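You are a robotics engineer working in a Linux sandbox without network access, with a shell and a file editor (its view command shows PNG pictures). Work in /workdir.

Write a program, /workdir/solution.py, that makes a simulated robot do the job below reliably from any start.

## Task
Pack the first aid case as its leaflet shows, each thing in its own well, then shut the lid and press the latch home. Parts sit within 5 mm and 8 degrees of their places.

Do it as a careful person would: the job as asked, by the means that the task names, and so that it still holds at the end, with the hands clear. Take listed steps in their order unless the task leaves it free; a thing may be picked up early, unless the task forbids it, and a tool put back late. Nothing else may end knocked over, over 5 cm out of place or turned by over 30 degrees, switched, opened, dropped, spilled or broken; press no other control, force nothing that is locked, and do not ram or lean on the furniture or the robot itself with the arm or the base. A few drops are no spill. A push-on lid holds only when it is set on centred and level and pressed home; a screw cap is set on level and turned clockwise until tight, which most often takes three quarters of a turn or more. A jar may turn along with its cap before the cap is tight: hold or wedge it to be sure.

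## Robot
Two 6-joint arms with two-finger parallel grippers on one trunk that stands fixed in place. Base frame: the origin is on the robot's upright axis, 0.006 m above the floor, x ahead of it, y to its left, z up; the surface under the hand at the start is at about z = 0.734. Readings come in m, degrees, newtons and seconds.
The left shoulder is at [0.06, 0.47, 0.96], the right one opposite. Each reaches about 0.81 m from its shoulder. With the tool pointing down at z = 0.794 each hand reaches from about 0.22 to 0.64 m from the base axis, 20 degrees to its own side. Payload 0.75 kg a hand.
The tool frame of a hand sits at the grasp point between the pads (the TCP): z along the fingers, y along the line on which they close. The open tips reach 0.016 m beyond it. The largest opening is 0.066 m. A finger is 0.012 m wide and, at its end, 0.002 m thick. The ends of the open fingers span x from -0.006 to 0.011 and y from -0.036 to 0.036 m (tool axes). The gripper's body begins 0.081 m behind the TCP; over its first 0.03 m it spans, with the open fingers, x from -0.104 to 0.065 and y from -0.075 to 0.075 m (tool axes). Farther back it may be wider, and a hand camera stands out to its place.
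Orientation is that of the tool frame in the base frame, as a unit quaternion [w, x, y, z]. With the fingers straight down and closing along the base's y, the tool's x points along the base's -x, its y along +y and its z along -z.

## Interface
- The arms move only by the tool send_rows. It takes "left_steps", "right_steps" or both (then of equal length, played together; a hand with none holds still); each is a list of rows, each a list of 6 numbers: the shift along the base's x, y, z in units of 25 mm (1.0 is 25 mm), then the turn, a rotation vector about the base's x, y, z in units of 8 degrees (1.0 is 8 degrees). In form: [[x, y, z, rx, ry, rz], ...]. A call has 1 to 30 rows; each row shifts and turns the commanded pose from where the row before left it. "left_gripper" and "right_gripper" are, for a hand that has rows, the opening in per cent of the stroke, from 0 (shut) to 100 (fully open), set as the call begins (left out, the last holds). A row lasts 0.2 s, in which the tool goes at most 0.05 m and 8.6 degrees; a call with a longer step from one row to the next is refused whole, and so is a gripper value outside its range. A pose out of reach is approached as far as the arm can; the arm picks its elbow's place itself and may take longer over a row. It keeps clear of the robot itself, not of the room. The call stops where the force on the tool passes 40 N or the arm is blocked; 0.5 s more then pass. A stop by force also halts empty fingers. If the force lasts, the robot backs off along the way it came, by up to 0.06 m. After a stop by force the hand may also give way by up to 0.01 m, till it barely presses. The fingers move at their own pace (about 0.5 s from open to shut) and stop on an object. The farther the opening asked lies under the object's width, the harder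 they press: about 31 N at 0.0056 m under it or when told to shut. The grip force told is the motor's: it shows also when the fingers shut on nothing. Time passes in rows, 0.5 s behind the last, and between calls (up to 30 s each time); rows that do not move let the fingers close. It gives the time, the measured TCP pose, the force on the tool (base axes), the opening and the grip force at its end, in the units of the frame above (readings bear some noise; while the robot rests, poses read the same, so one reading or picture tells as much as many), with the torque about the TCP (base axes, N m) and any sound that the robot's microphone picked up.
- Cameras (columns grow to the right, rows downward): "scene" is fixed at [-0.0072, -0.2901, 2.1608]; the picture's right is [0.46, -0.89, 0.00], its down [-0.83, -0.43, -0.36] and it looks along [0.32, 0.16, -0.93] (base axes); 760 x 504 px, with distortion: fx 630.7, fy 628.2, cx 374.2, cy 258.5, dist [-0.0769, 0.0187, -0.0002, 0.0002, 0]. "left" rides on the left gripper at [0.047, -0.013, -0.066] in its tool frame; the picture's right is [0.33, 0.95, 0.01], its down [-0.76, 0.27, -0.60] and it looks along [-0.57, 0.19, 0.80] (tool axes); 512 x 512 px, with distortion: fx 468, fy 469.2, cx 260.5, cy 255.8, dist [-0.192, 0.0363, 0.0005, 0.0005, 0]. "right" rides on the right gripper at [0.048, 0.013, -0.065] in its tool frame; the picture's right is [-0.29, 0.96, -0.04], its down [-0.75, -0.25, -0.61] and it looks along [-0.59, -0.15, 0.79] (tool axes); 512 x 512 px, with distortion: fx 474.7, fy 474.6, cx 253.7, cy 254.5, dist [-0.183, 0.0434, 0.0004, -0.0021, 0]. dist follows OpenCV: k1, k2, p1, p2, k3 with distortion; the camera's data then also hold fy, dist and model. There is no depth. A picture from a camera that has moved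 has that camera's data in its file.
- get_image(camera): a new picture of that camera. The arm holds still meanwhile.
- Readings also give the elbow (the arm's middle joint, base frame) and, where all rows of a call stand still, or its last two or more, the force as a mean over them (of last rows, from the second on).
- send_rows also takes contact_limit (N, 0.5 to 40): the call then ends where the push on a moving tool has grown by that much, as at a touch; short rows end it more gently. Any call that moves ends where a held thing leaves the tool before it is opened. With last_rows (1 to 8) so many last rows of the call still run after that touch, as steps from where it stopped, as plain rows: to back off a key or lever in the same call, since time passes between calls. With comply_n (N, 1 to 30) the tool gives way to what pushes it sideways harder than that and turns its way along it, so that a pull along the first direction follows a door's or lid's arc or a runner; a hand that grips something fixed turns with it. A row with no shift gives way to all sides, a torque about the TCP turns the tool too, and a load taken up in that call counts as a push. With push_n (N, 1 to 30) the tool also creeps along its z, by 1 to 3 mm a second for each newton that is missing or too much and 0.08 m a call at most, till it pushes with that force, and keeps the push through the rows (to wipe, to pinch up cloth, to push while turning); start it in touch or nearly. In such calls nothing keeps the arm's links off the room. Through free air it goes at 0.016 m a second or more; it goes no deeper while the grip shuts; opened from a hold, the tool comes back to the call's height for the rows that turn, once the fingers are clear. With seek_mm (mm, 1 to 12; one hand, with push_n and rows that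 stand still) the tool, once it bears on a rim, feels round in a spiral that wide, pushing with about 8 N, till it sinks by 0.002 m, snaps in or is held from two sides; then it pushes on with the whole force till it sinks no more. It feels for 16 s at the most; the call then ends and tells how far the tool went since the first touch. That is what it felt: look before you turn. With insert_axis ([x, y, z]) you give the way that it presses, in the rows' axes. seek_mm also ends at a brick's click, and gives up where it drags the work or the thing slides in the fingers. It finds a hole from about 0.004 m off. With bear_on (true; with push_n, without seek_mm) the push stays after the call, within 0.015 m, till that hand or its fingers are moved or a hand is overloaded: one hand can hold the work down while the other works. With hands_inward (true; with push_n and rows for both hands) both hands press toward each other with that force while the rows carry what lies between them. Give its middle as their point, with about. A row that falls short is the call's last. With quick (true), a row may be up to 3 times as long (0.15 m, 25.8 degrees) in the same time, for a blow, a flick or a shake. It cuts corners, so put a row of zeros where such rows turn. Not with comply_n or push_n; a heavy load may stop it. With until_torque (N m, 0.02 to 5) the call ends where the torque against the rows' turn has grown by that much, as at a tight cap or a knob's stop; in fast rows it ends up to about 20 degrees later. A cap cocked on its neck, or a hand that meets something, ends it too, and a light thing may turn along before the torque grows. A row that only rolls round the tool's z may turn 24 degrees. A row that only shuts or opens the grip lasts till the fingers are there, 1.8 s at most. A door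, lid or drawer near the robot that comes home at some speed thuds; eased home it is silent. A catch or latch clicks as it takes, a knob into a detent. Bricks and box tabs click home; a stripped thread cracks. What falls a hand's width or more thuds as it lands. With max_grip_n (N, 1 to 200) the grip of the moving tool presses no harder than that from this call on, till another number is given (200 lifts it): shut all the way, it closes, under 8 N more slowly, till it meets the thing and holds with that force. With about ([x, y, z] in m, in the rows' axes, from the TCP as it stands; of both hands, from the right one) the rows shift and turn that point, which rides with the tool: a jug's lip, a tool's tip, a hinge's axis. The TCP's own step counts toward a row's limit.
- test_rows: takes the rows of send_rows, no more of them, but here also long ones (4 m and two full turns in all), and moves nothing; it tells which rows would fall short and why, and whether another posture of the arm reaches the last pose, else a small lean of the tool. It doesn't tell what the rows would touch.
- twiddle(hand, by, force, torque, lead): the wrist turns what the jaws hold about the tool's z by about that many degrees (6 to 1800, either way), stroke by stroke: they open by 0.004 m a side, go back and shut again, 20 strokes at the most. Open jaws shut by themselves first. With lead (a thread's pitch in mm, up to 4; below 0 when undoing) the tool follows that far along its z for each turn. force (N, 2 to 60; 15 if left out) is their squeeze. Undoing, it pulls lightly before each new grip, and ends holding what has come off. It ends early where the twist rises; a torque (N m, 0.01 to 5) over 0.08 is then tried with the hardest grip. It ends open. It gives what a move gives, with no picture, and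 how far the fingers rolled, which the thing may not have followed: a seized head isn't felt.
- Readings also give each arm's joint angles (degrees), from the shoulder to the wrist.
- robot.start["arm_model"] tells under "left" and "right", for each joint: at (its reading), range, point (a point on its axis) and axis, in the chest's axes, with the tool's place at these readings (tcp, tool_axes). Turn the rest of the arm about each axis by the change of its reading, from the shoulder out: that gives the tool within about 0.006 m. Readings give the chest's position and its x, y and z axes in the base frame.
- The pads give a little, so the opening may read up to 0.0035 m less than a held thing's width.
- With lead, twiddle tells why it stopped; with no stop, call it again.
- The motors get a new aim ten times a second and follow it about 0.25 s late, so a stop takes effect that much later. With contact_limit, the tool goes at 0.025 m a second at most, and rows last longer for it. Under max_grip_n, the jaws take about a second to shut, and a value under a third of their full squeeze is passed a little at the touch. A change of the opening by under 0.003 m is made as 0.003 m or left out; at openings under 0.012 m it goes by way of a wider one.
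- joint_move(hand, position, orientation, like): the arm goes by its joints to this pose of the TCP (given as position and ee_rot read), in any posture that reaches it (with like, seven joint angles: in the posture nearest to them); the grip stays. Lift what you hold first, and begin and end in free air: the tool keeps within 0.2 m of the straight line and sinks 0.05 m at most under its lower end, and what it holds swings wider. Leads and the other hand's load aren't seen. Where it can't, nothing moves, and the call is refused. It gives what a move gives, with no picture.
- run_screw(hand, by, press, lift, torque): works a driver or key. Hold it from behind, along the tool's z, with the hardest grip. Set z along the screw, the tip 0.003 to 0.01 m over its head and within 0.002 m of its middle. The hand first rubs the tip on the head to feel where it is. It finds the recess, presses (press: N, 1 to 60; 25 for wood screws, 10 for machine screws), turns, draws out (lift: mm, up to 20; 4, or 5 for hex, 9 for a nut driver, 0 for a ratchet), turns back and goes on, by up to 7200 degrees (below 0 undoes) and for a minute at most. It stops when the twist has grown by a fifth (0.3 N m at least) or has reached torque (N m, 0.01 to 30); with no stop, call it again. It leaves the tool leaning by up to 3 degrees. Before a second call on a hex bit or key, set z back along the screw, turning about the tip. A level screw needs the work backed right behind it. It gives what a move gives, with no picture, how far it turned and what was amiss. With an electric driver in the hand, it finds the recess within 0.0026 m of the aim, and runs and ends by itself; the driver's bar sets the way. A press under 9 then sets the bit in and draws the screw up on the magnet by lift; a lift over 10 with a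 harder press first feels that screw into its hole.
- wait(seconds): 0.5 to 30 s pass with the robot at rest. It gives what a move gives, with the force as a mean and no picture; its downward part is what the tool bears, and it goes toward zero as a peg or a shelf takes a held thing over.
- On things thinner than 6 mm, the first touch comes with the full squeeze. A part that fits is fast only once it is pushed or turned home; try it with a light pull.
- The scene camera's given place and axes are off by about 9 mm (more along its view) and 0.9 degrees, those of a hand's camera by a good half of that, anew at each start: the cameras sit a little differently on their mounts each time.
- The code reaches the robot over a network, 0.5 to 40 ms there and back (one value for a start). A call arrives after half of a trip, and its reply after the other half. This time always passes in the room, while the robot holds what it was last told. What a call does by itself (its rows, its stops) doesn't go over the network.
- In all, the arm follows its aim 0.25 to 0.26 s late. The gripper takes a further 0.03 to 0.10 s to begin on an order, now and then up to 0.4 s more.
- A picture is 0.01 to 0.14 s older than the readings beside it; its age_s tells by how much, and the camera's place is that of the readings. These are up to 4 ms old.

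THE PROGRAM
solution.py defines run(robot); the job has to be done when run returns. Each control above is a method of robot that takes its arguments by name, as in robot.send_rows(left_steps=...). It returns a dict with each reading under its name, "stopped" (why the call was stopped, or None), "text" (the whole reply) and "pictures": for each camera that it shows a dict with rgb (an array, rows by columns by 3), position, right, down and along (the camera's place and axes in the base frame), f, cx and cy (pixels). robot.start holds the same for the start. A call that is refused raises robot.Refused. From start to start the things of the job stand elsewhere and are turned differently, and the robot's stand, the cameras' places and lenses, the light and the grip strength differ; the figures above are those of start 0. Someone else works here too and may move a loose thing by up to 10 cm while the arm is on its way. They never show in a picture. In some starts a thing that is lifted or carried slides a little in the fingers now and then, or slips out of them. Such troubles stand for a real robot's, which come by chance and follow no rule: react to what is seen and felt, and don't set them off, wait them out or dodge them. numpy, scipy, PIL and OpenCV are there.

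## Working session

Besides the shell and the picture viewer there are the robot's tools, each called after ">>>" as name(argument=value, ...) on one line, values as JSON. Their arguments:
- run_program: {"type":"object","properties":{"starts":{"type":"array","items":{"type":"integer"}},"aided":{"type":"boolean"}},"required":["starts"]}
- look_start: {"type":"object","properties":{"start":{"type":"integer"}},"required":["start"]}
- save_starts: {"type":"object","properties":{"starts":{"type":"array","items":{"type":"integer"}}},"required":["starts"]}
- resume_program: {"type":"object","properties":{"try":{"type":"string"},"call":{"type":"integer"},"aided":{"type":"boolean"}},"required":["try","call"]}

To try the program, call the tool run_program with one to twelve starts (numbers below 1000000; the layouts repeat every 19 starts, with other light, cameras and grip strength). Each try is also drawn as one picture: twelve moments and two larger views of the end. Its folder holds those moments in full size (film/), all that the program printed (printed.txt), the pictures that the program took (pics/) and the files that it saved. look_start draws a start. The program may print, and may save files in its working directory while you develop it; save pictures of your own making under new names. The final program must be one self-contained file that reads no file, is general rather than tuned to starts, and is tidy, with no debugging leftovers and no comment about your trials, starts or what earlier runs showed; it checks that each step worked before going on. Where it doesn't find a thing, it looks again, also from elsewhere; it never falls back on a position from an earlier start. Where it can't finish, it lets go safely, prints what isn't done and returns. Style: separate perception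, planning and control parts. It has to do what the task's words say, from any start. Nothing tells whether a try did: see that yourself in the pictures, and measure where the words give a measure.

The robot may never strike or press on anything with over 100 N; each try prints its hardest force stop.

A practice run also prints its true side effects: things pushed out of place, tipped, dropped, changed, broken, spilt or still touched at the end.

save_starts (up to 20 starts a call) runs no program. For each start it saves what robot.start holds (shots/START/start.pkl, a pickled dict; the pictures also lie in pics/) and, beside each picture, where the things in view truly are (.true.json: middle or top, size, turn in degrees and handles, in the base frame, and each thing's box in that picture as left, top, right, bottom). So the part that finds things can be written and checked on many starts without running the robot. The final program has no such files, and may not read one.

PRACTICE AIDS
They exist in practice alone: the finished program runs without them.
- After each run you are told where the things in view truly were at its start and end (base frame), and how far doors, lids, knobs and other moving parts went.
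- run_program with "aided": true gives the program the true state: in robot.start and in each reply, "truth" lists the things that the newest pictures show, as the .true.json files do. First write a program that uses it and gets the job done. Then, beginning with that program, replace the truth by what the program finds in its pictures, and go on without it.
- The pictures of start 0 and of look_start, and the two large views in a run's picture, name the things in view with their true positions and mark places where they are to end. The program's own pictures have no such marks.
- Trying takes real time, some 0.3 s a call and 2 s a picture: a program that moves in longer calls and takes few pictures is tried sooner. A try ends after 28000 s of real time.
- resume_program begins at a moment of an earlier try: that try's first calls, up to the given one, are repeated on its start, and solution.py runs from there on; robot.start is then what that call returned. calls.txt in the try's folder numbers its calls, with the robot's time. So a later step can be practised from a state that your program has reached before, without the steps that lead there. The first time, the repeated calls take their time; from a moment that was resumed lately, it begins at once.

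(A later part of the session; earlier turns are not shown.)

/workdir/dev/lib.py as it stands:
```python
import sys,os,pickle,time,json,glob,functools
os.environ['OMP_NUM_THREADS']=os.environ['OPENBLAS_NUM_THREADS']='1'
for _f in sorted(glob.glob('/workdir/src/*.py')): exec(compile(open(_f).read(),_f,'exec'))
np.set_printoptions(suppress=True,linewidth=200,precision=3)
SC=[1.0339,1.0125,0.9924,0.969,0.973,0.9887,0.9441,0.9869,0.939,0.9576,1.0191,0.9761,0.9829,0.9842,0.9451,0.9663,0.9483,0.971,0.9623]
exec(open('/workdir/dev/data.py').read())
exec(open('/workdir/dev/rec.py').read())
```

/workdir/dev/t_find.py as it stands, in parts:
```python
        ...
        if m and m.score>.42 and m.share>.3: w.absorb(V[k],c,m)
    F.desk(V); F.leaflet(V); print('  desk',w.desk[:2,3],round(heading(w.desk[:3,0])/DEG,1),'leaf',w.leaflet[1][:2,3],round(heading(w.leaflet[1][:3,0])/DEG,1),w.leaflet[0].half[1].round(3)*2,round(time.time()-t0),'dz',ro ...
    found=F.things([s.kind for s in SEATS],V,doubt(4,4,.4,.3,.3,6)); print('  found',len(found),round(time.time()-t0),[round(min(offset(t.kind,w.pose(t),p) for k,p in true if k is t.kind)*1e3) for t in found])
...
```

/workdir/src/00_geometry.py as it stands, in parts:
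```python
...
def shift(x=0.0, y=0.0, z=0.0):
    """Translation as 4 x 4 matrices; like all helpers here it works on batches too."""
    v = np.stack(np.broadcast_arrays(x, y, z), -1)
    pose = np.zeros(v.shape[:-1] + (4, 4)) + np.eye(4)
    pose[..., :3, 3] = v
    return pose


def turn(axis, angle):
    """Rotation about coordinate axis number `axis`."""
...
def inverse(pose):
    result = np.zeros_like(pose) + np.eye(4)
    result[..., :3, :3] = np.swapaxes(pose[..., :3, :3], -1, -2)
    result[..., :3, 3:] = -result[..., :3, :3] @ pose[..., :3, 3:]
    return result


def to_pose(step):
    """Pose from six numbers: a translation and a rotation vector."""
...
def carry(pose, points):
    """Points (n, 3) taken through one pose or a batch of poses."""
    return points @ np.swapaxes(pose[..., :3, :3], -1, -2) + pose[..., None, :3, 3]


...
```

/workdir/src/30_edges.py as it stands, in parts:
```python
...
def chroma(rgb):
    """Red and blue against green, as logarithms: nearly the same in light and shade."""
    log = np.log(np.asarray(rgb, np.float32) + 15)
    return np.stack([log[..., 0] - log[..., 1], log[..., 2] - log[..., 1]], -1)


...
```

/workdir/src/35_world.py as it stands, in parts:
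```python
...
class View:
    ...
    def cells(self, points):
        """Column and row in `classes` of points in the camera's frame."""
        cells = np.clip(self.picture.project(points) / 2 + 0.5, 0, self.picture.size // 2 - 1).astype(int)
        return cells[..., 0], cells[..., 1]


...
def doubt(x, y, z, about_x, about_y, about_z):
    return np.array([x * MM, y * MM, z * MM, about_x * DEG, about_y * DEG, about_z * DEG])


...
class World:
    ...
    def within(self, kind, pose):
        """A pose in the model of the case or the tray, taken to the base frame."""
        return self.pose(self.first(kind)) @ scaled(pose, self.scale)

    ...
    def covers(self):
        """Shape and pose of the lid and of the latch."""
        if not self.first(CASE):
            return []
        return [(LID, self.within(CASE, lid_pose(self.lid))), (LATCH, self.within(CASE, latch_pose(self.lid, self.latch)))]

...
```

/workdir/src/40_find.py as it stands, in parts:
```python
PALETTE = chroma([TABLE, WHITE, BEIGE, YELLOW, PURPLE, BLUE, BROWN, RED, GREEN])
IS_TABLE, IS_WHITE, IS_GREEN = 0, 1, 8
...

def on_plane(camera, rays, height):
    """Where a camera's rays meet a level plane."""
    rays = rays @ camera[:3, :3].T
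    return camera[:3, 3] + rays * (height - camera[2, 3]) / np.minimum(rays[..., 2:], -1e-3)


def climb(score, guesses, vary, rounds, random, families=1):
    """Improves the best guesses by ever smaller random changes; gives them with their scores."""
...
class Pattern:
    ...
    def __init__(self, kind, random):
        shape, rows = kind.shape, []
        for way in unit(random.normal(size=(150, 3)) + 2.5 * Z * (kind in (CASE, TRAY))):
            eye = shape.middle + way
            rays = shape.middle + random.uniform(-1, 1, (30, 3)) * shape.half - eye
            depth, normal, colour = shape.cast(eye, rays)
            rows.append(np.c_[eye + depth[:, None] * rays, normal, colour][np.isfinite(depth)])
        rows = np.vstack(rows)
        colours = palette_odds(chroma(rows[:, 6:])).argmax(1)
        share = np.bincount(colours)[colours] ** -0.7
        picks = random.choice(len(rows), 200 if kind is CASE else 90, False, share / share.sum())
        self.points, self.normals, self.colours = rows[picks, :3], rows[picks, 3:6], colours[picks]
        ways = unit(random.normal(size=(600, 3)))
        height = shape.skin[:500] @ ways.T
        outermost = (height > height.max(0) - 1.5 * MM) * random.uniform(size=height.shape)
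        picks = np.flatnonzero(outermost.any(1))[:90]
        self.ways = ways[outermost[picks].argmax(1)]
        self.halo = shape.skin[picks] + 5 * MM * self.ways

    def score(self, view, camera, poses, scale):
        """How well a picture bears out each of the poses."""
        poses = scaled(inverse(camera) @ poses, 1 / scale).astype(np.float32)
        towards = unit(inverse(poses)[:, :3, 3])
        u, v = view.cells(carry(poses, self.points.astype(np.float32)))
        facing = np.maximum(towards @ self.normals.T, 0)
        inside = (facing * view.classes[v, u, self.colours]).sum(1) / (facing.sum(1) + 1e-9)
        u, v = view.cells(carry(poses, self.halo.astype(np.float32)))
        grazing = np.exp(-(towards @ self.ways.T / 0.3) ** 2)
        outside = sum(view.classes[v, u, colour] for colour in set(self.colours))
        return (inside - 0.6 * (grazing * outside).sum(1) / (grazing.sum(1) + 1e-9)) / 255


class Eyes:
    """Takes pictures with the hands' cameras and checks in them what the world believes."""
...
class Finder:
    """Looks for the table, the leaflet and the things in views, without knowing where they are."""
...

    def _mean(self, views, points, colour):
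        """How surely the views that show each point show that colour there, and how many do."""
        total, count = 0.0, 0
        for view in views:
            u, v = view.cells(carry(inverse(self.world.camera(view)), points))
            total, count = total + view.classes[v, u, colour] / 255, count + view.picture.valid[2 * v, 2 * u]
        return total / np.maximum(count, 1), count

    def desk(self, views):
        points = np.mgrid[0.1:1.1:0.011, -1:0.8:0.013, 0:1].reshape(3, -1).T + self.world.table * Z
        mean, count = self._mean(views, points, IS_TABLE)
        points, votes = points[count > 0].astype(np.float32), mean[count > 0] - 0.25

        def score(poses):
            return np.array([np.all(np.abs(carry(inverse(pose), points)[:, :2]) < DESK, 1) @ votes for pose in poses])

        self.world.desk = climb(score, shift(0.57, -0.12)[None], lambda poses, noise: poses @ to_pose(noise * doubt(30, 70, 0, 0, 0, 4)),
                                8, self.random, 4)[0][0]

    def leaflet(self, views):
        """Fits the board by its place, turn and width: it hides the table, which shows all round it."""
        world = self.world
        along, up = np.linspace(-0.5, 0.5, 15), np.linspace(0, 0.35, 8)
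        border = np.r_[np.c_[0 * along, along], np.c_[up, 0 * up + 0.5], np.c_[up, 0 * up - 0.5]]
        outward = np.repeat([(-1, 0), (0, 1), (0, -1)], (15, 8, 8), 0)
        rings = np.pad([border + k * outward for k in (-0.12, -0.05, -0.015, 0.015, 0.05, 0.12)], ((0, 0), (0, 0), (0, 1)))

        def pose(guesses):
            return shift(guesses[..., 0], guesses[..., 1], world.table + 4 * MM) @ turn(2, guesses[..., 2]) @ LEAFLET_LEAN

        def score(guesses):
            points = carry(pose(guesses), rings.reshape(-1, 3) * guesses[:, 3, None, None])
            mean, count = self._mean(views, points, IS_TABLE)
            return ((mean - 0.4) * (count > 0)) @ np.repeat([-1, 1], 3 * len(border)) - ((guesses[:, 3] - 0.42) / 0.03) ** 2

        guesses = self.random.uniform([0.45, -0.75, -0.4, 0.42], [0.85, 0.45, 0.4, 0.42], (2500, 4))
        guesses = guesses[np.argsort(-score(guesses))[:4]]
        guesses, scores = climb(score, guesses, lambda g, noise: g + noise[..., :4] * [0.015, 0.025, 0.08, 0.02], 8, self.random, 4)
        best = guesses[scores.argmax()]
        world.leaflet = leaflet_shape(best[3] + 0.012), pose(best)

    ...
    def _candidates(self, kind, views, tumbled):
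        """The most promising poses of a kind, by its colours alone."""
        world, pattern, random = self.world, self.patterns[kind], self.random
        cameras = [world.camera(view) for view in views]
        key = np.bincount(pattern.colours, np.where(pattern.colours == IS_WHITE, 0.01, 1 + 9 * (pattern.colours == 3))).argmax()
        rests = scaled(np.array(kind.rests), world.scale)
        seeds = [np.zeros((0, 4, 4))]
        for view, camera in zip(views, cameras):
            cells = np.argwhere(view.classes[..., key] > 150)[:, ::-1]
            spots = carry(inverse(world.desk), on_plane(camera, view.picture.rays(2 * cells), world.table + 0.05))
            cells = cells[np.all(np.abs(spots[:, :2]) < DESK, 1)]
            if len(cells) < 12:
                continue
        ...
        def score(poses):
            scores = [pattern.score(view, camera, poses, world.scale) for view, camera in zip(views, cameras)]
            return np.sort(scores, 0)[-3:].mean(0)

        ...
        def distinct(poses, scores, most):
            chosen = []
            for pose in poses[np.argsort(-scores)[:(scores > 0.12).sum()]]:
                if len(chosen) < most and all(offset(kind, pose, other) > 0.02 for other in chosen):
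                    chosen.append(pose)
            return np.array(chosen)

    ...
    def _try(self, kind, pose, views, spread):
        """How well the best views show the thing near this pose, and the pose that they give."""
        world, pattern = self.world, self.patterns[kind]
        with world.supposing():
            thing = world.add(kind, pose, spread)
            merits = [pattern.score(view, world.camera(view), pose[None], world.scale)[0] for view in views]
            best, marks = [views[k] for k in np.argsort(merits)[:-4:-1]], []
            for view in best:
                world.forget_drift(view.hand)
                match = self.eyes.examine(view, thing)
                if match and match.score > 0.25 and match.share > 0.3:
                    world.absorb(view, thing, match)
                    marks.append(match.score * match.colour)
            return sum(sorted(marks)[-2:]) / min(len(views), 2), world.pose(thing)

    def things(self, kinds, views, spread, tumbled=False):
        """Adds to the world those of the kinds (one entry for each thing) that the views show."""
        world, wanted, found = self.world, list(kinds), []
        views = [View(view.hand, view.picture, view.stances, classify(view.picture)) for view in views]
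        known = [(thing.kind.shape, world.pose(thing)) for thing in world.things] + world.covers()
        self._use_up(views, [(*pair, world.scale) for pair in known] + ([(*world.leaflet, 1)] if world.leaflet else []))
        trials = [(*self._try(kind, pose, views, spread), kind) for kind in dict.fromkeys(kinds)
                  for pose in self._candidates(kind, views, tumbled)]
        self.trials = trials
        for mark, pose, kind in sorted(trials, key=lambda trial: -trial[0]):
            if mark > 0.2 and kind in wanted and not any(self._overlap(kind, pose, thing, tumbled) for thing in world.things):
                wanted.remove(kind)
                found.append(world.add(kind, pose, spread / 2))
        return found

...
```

View /workdir/tmp/v.png

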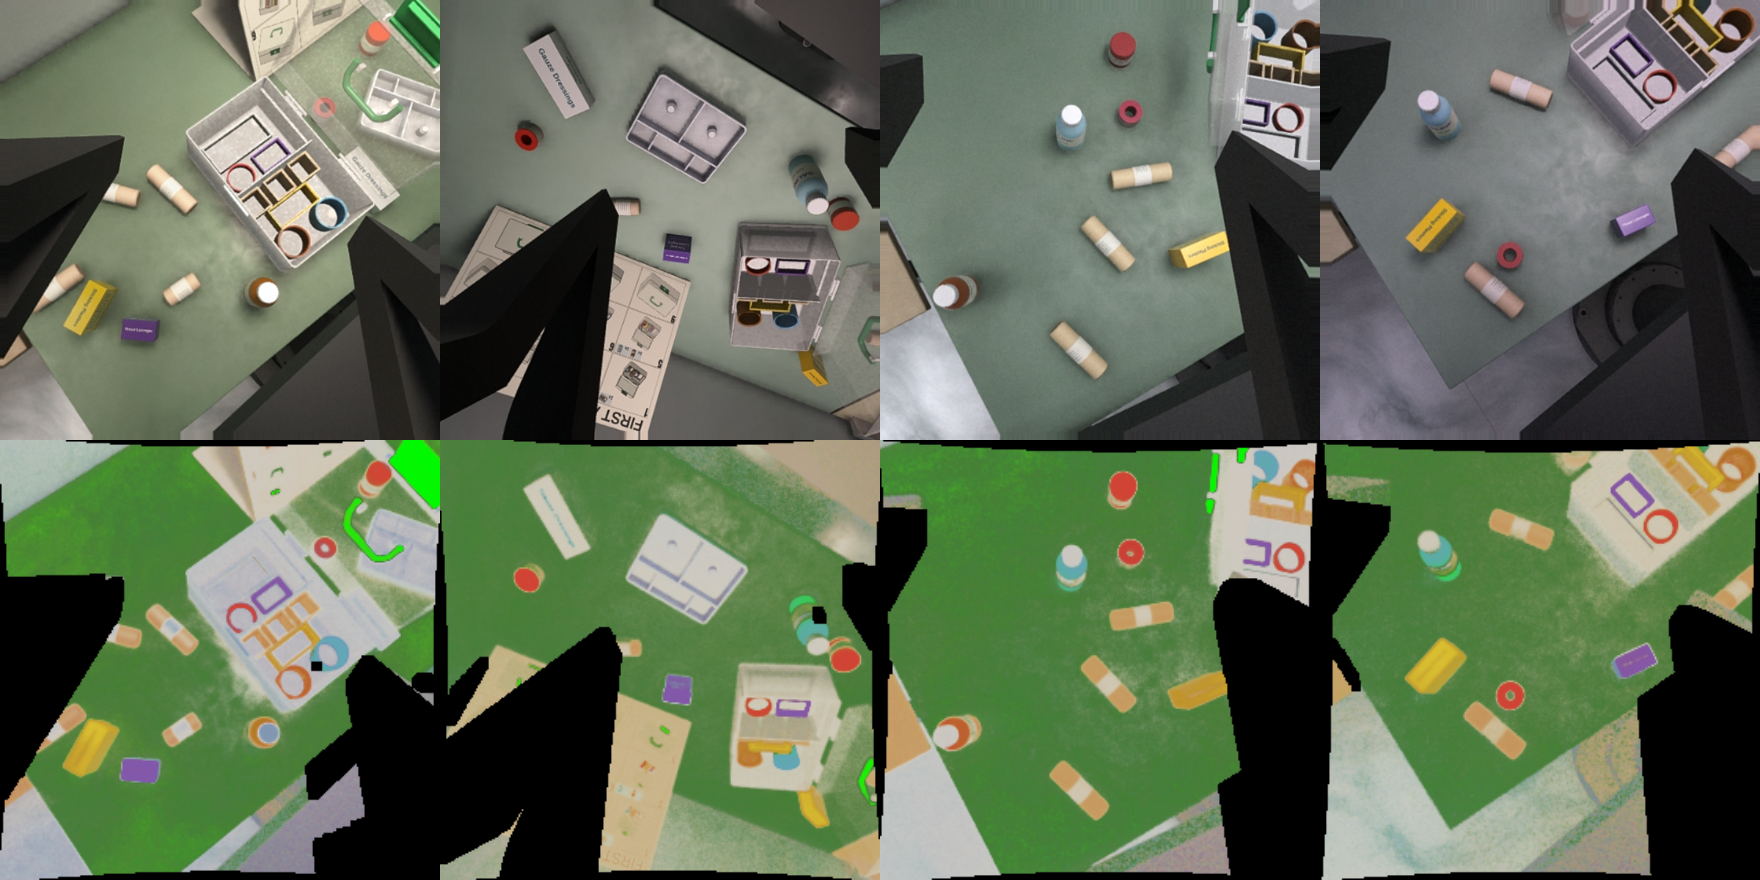

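```bash
cd /workdir && python3 - <<'EOF'
s=open('/workdir/src/40_find.py').read()
a=s.index("PALETTE ="); b=s.index("def on_plane")
s='''# The tints that each colour takes: chroma and its spread, first when pale or shaded, then when full.
PALETTE = np.array([[(-0.09, -0.09, 0.030), (-0.12, -0.13, 0.040)], [(-0.02, -0.06, 0.035), (0.03, 0.07, 0.045)],
                    [(0.14, -0.11, 0.045), (0.11, -0.24, 0.050)], [(0.07, -0.45, 0.070), (0.16, -1.70, 0.120)],
                    [(0.04, 0.22, 0.060), (0.45, 0.80, 0.150)], [(-0.19, 0.01, 0.045), (-0.40, 0.25, 0.110)],
                    [(0.28, -0.28, 0.070), (0.55, -0.80, 0.150)], [(0.45, -0.03, 0.100), (1.30, -0.10, 0.200)],
                    [(-0.35, -0.24, 0.070), (-1.20, -0.60, 0.180)]], np.float32)
IS_TABLE, IS_WHITE, IS_BEIGE, IS_YELLOW, IS_PURPLE, IS_BLUE, IS_BROWN, IS_RED, IS_GREEN = range(9)


def palette_odds(tints):
    start, run = PALETTE[:, 0].T, (PALETTE[:, 1] - PALETTE[:, 0]).T
    red, blue = (tints[..., k, None] - start[k] for k in (0, 1))
    part = np.clip((red * run[0] + blue * run[1]) / (run[0] ** 2 + run[1] ** 2), 0, 1)
    return np.exp(-0.5 * ((red - part * run[0]) ** 2 + (blue - part * run[1]) ** 2) / (start[2] + part * run[2]) ** 2)


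def classify(picture):
    """For every second pixel, how well it passes for each colour of the palette (0 to 255)."""
    rgb, valid = picture.gain * cv2.blur(picture.raw, (3, 3))[::2, ::2], picture.valid[::2, ::2]
    light = np.log(rgb.max(-1) + 15)
    light -= np.percentile(light[valid], 50) if valid.any() else 0
    odds = palette_odds(chroma(rgb))
    odds /= np.maximum(odds.max(-1, keepdims=True), 0.03)
    odds[..., IS_WHITE] *= np.clip(2 * light + 2.3, 0, 1)
    return (255 * valid[..., None] * odds).astype(np.uint8)


'''+s[b:]
s=s.replace("(pattern.colours == 3)","(pattern.colours == IS_YELLOW)")
s=s.replace("        self.halo = shape.skin[picks] + 5 * MM * self.ways\n","        self.halo, self.contrast = shape.skin[picks] + 5 * MM * self.ways, 0.1 if kind is CASE else 0.6\n").replace("inside - 0.6 *","inside - self.contrast *")
s=s.replace("outside = sum(view.classes[v, u, colour] for colour in set(self.colours))","outside = np.max([view.classes[v, u, colour] for colour in set(self.colours)], 0)")
s=s.replace("(scores > 0.12)","(scores > 0.2)")
open('/workdir/src/40_find.py','w').write(s)
EOF
(python3 dev/t_find.py 0 > tmp/o1 2>&1 &  python3 dev/t_find.py 1 > tmp/o2 2>&1; wait); cat tmp/o1 tmp/o2
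```

```text
006_start19 0.55/3 0.45/4 0.00/73 0.00/0 0.61/6 0.00/0 0.53/6 0.53/7 0.00/72 0.00/53 0.00/85 0.00/57 0.00/0 0.00/71 18
  desk [ 0.475 -0.351] -6.7 leaf [ 0.574 -0.359] -0.8 0.45 4 dz 0.0022 0.986
  found 11 17 [5, 4, 7, 4, 4, 4, 4, 7, 8, 315, 8]
   [('white dre', 0), ('long crep', 0), ('lift out ', 0), ('red balm ', 34), ('plaster t', 39)] 
   [(61, 'yellow pl'), (57, 'purple lo'), (36, 'lift out '), (30, 'short cre'), (29, 'yellow pl')]
006_start23 0.39/4 0.51/3 0.00/0 0.00/92 0.00/37 0.52/6 0.61/3 0.60/4 0.33/4 0.58/7 0.00/0 0.00/0 0.00/0 0.00/88 17
  desk [ 0.537 -0.064] -11.9 leaf [ 0.678 -0.32 ] 3.6 0.436 4 dz -0.0037 1.0
  found 13 17 [8, 7, 7, 8, 7, 6, 7, 8, 7, 14, 7, 7, 7]
   [('plaster t', 32), ('plaster t', 35), ('long crep', 38), ('long crep', 40), ('long crep', 41)] 
   [(67, 'yellow pl'), (67, 'yellow pl'), (59, 'purple lo'), (59, 'purple lo'), (52, 'white dre')]
006_start27 0.53/4 0.54/3 0.00/0 0.00/0 0.00/0 0.00/0 0.63/3 0.56/1 0.55/5 0.49/5 0.00/0 0.00/0 0.00/0 0.00/0 10
  desk [0.557 0.018] 5.6 leaf [ 0.674 -0.335] 9.4 0.442 4 dz 0.0036 1.001
  found 12 17 [2, 3, 4, 5, 5, 4, 6, 4, 6, 5, 6, 6]
   [('lift out ', 0), ('plaster t', 26), ('plaster t', 30), ('short cre', 40), ('small sal', 45)] 
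   [(59, 'purple lo'), (59, 'purple lo'), (46, 'white dre'), (45, 'yellow pl'), (44, 'white dre')]
006_start31 0.00/61 0.63/3 0.00/0 0.00/63 0.00/0 0.63/1 0.58/3 0.48/2 0.00/51 0.58/3 0.00/0 0.00/0 0.00/0 0.00/61 13
  desk [ 0.563 -0.217] -8.1 leaf [ 0.636 -0.555] 1.4 0.408 3 dz -0.0075 1.007
  found 12 15 [12, 10, 13, 12, 9, 10, 10, 13, 13, 12, 9, 12]
   [('small ant', 0), ('plaster t', 32), ('purple lo', 35), ('small sal', 36), ('red balm ', 41)] 
   [(63, 'yellow pl'), (62, 'yellow pl'), (46, 'long crep'), (43, 'white dre'), (43, 'white dre')]
006_start35 0.43/9 0.52/1 0.00/0 0.00/74 0.49/6 0.50/4 0.61/3 0.54/2 0.00/62 0.51/1 0.00/0 0.00/82 0.00/0 0.00/70 17
  desk [ 0.523 -0.13 ] -12.0 leaf [ 0.631 -0.403] -7.6 0.436 4 dz -0.0011 0.996
  found 13 17 [3, 3, 2, 3, 2, 2, 2, 2, 3, 2, 2, 3, 4]
   [('plaster t', 31), ('small sal', 32), ('plaster t', 35), ('short cre', 39), ('long crep', 41)] 
   [(67, 'yellow pl'), (67, 'yellow pl'), (66, 'yellow pl'), (53, 'purple lo'), (53, 'purple lo')]
006_start21 0.00/0 0.58/2 0.00/0 0.58/1 0.00/0 0.55/4 0.61/2 0.58/2 0.00/0 0.54/1 0.00/0 0.00/48 0.00/0 0.00/0 11
  desk [ 0.483 -0.272] -8.9 leaf [ 0.709 -0.591] -2.1 0.452 4 dz 0.0111 0.995
  found 13 19 [10, 9, 12, 11, 17, 9, 8, 11, 11, 11, 20, 11, 12]
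   [('plaster t', 0), ('plaster t', 38), ('long crep', 41), ('long crep', 45), ('long crep', 45)] 
   [(65, 'purple lo'), (65, 'purple lo'), (62, 'yellow pl'), (61, 'yellow pl'), (60, 'yellow pl')]
006_start25 0.42/10 0.45/1 0.00/0 0.00/22 0.00/0 0.43/4 0.31/11 0.42/2 0.00/0 0.40/1 0.00/0 0.00/0 0.00/0 0.00/0 11
  desk [ 0.576 -0.258] 0.1 leaf [ 0.683 -0.59 ] 13.3 0.43 4 dz 0.0101 0.996
  found 12 19 [11, 14, 16, 15, 13, 11, 12, 15, 18, 14, 22, 16]
   [('white dre', 0), ('long crep', 0), ('plaster t', 0), ('plaster t', 28), ('yellow pl', 34)] 
   [(38, 'purple lo'), (38, 'purple lo'), (37, 'plaster t'), (36, 'lift out '), (35, 'lift out ')]
006_start29 0.50/5 0.56/3 0.00/0 0.00/94 0.55/6 0.55/8 0.62/4 0.64/6 0.00/0 0.56/10 0.00/0 0.00/86 0.00/0 0.00/0 14
  desk [ 0.548 -0.092] -6.7 leaf [ 0.678 -0.348] -4.9 0.436 4 dz 0.0014 0.991
  found 13 16 [8, 8, 8, 8, 6, 5, 5, 5, 5, 6, 4, 10, 8]
   [('plaster t', 30), ('plaster t', 36), ('long crep', 44), ('small sal', 46), ('short cre', 46)] 
   [(70, 'yellow pl'), (67, 'yellow pl'), (58, 'purple lo'), (49, 'purple lo'), (44, 'lift out ')]
006_start32 0.59/2 0.52/4 0.00/0 0.00/0 0.61/3 0.57/4 0.63/3 0.60/4 0.64/5 0.00/72 0.00/0 0.00/0 0.00/0 0.00/0 13
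  desk [ 0.517 -0.046] -9.6 leaf [ 0.722 -0.378] -5.7 0.412 4 dz -0.0101 0.992
  found 13 14 [9, 10, 8, 11, 12, 15, 12, 7, 10, 11, 316, 14, 11]
   [('lift out ', 0), ('short cre', 28), ('plaster t', 38), ('plaster t', 40), ('small sal', 44)] 
   [(74, 'yellow pl'), (73, 'yellow pl'), (47, 'white dre'), (47, 'long crep'), (46, 'purple lo')]
006_start36 0.39/6 0.00/79 0.00/86 0.00/83 0.00/24 0.00/13 0.00/9 0.54/2 0.00/84 0.56/1 0.00/89 0.00/59 0.00/116 0.00/78 22
  desk [ 0.566 -0.14 ] -5.2 leaf [ 0.524 -0.03 ] -16.7 0.396 4 dz 0.0098 1.005
  found 13 19 [9, 6, 8, 7, 9, 8, 10, 10, 9, 11, 12, 9, 11]
   [('long crep', 27), ('short cre', 31), ('long crep', 35), ('long crep', 35), ('plaster t', 39)] 
   [(64, 'purple lo'), (64, 'purple lo'), (62, 'yellow pl'), (59, 'yellow pl'), (40, 'white dre')]
```

```bash
cd /workdir && python3 - <<'EOF'
s=open('/workdir/src/40_find.py').read()
a=s.index("    def _mean(self"); b=s.index("    def leaflet(self")
s=s[:a]+'''    def _bare(self, views, points):
        """How surely the views show the bare table at each point; 0.4 where none can tell."""
        world, total, count = self.world, 0.04, 0.1
        hiding = [(CASE_BULK, world.within(CASE, np.eye(4)))] + world.covers()
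        for view in views:
            camera, shown = inverse(world.camera(view)), view.picture.valid[::2, ::2].astype(np.uint8)
            for shape, pose in hiding:
                outline = np.column_stack(view.cells(carry(camera @ pose, shape.skin * world.scale)))
                cv2.fillConvexPoly(shown, cv2.convexHull(outline.astype(np.int32)), 0)
            u, v = view.cells(carry(camera, points))
            bare = (view.classes[v, u, IS_TABLE] > 200) & (view.classes[v, u, IS_WHITE] < 80)
            total, count = total + bare * shown[v, u], count + shown[v, u]
        return total / count

    def desk(self, views):
        """Fits the table's outline: bare table just inside it and none just outside."""
        run = np.linspace(-1, 1, 25)
        border = np.vstack([np.c_[run, 0 * run + k][:, ::order] for k in (-1, 1) for order in (1, -1)])
        rings = [border * (DESK + k * MM) for k in (-70, -35, -12, 12, 35, 70)]
        points, signs = np.pad(np.vstack(rings), ((0, 0), (0, 1))) + self.world.table * Z, np.repeat([1, -1], 300)

        def score(poses):
            return self._bare(views, carry(poses, points)) @ signs

        self.world.desk = climb(score, shift(0.57, -0.12)[None], lambda poses, noise: poses @ to_pose(noise * doubt(30, 80, 0, 0, 0, 4)),
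                                9, self.random)[0][0]

'''+s[b:]
s=s.replace('''            mean, count = self._mean(views, points, IS_TABLE)
            return ((mean - 0.4) * (count > 0)) @''','''            return self._bare(views, points) @''')
s=s.replace('''        trials = [(*self._try(kind, pose, views, spread), kind) for kind in dict.fromkeys(kinds)
                  for pose in self._candidates(kind, views, tumbled)]''','''        trials = [(*self._try(kind, pose @ turn(2, spin), views, spread), kind) for kind in dict.fromkeys(kinds)
                  for pose in self._candidates(kind, views, tumbled) for spin in (0, np.pi)[:1 + (kind is TRAY)]]''')
s=s.replace('''            return sum(sorted(marks)[-2:]) / min(len(views), 2), world.pose(thing)''','''            usual = abs(abs(pose[2, 2]) - abs(kind.rests[0][2, 2])) < 0.5
            return sum(sorted(marks)[-2:]) / min(len(views), 2) * (1 if usual else 0.7), world.pose(thing)''')
s=s.replace("return np.sort(scores, 0)[-3:].mean(0)","return np.sort(scores, 0)[-3:].mean(0) - 0.1 * np.abs(np.abs(poses[:, 2, 2]) - abs(rests[0, 2, 2])) * (not tumbled)")
open('/workdir/src/40_find.py','w').write(s)
s=open('/workdir/dev/t_find.py').read()
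a=s.index("    st=next"); b=s.index("    F.desk(V)")
s=s[:a]+"    w.things=w.all(CASE); E=Eyes(None,w); F=Finder(w,E); t0=time.time(); print(d,end='')\n"+s[b:]
s=s.replace(",'dz',round(w.table-tz,4),round(w.scale/SC[int(d[9:])%19],3)","").replace("[:5]","[:3]").replace(",'\\n  ',bad",",bad")
open('/workdir/dev/t_find.py','w').write(s)
EOF
(python3 dev/t_find.py 0 > tmp/o1 2>&1 &  python3 dev/t_find.py 1 > tmp/o2 2>&1; wait); cat tmp/o1 tmp/o2
```

```text
006_start19  desk [ 0.527 -0.136] -3.1 leaf [ 0.58  -0.366] -1.2 0.456 2
  found 12 16 [2, 2, 2, 3, 3, 2, 3, 3, 1, 1, 3, 1]
   [('lift out ', 0), ('red balm ', 33), ('long crep', 38)] [(45, 'purple lo'), (42, 'purple lo'), (40, 'yellow pl')]
006_start23  desk [ 0.583 -0.076] 1.6 leaf [ 0.677 -0.314] 4.5 0.44 2
  found 13 16 [3, 0, 2, 1, 1, 1, 2, 1, 1, 1, 2, 1, 1]
   [('plaster t', 33), ('plaster t', 38), ('long crep', 39)] [(51, 'white dre'), (47, 'yellow pl'), (47, 'yellow pl')]
006_start27  desk [0.562 0.018] 4.9 leaf [ 0.679 -0.332] 9.8 0.444 2
  found 13 16 [2, 1, 1, 2, 0, 1, 2, 1, 1, 2, 0, 0, 178]
   [('lift out ', 0), ('plaster t', 29), ('plaster t', 30)] [(41, 'white dre'), (41, 'purple lo'), (41, 'purple lo')]
006_start31  desk [ 0.57  -0.224] -5.6 leaf [ 0.628 -0.554] 1.4 0.406 2
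  found 12 16 [1, 2, 3, 2, 2, 1, 3, 2, 3, 3, 2, 3]
   [('small ant', 6), ('plaster t', 32), ('purple lo', 35)] [(42, 'yellow pl'), (42, 'yellow pl'), (42, 'white dre')]
006_start35  desk [ 0.575 -0.127] -6.0 leaf [ 0.632 -0.404] -8.0 0.438 2
  found 13 17 [1, 2, 1, 2, 1, 2, 2, 1, 3, 1, 1, 2, 1]
   [('small sal', 32), ('plaster t', 32), ('plaster t', 35)] [(49, 'white dre'), (46, 'yellow pl'), (46, 'yellow pl')]
006_start21  desk [ 0.585 -0.267] 2.7 leaf [ 0.717 -0.586] -2.5 0.436 2
  found 13 17 [0, 2, 1, 2, 3, 1, 1, 1, 2, 1, 0, 4, 27]
   [('lift out ', 0), ('long crep', 37), ('plaster t', 38)] [(45, 'purple lo'), (45, 'purple lo'), (38, 'yellow pl')]
006_start25  desk [ 0.602 -0.25 ] 0.3 leaf [ 0.687 -0.609] 12.5 0.44 2
  found 13 18 [1, 2, 2, 1, 1, 0, 2, 1, 2, 2, 2, 2, 245]
   [('white dre', 0), ('plaster t', 32), ('plaster t', 38)] [(36, 'lift out '), (36, 'lift out '), (35, 'lift out ')]
006_start29  desk [ 0.579 -0.096] -3.3 leaf [ 0.681 -0.355] -6.2 0.44 2
  found 13 17 [2, 1, 1, 2, 1, 3, 2, 1, 2, 2, 3, 1, 1]
   [('plaster t', 31), ('plaster t', 37), ('long crep', 44)] [(49, 'yellow pl'), (46, 'yellow pl'), (44, 'lift out ')]
006_start32  desk [ 0.588 -0.074] 1.9 leaf [ 0.722 -0.374] -5.9 0.414 2
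  found 13 16 [2, 1, 1, 1, 2, 1, 2, 2, 2, 1, 1, 1, 3]
   [('short cre', 28), ('plaster t', 38), ('plaster t', 38)] [(50, 'yellow pl'), (49, 'yellow pl'), (41, 'white dre')]
006_start36  desk [ 0.578 -0.134] -3.5 leaf [ 0.535 -0.495] 1.6 0.456 2
  found 13 16 [2, 2, 0, 1, 1, 1, 1, 1, 1, 2, 3, 3, 4]
   [('long crep', 27), ('short cre', 32), ('long crep', 36)] [(47, 'purple lo'), (47, 'purple lo'), (43, 'yellow pl')]
```

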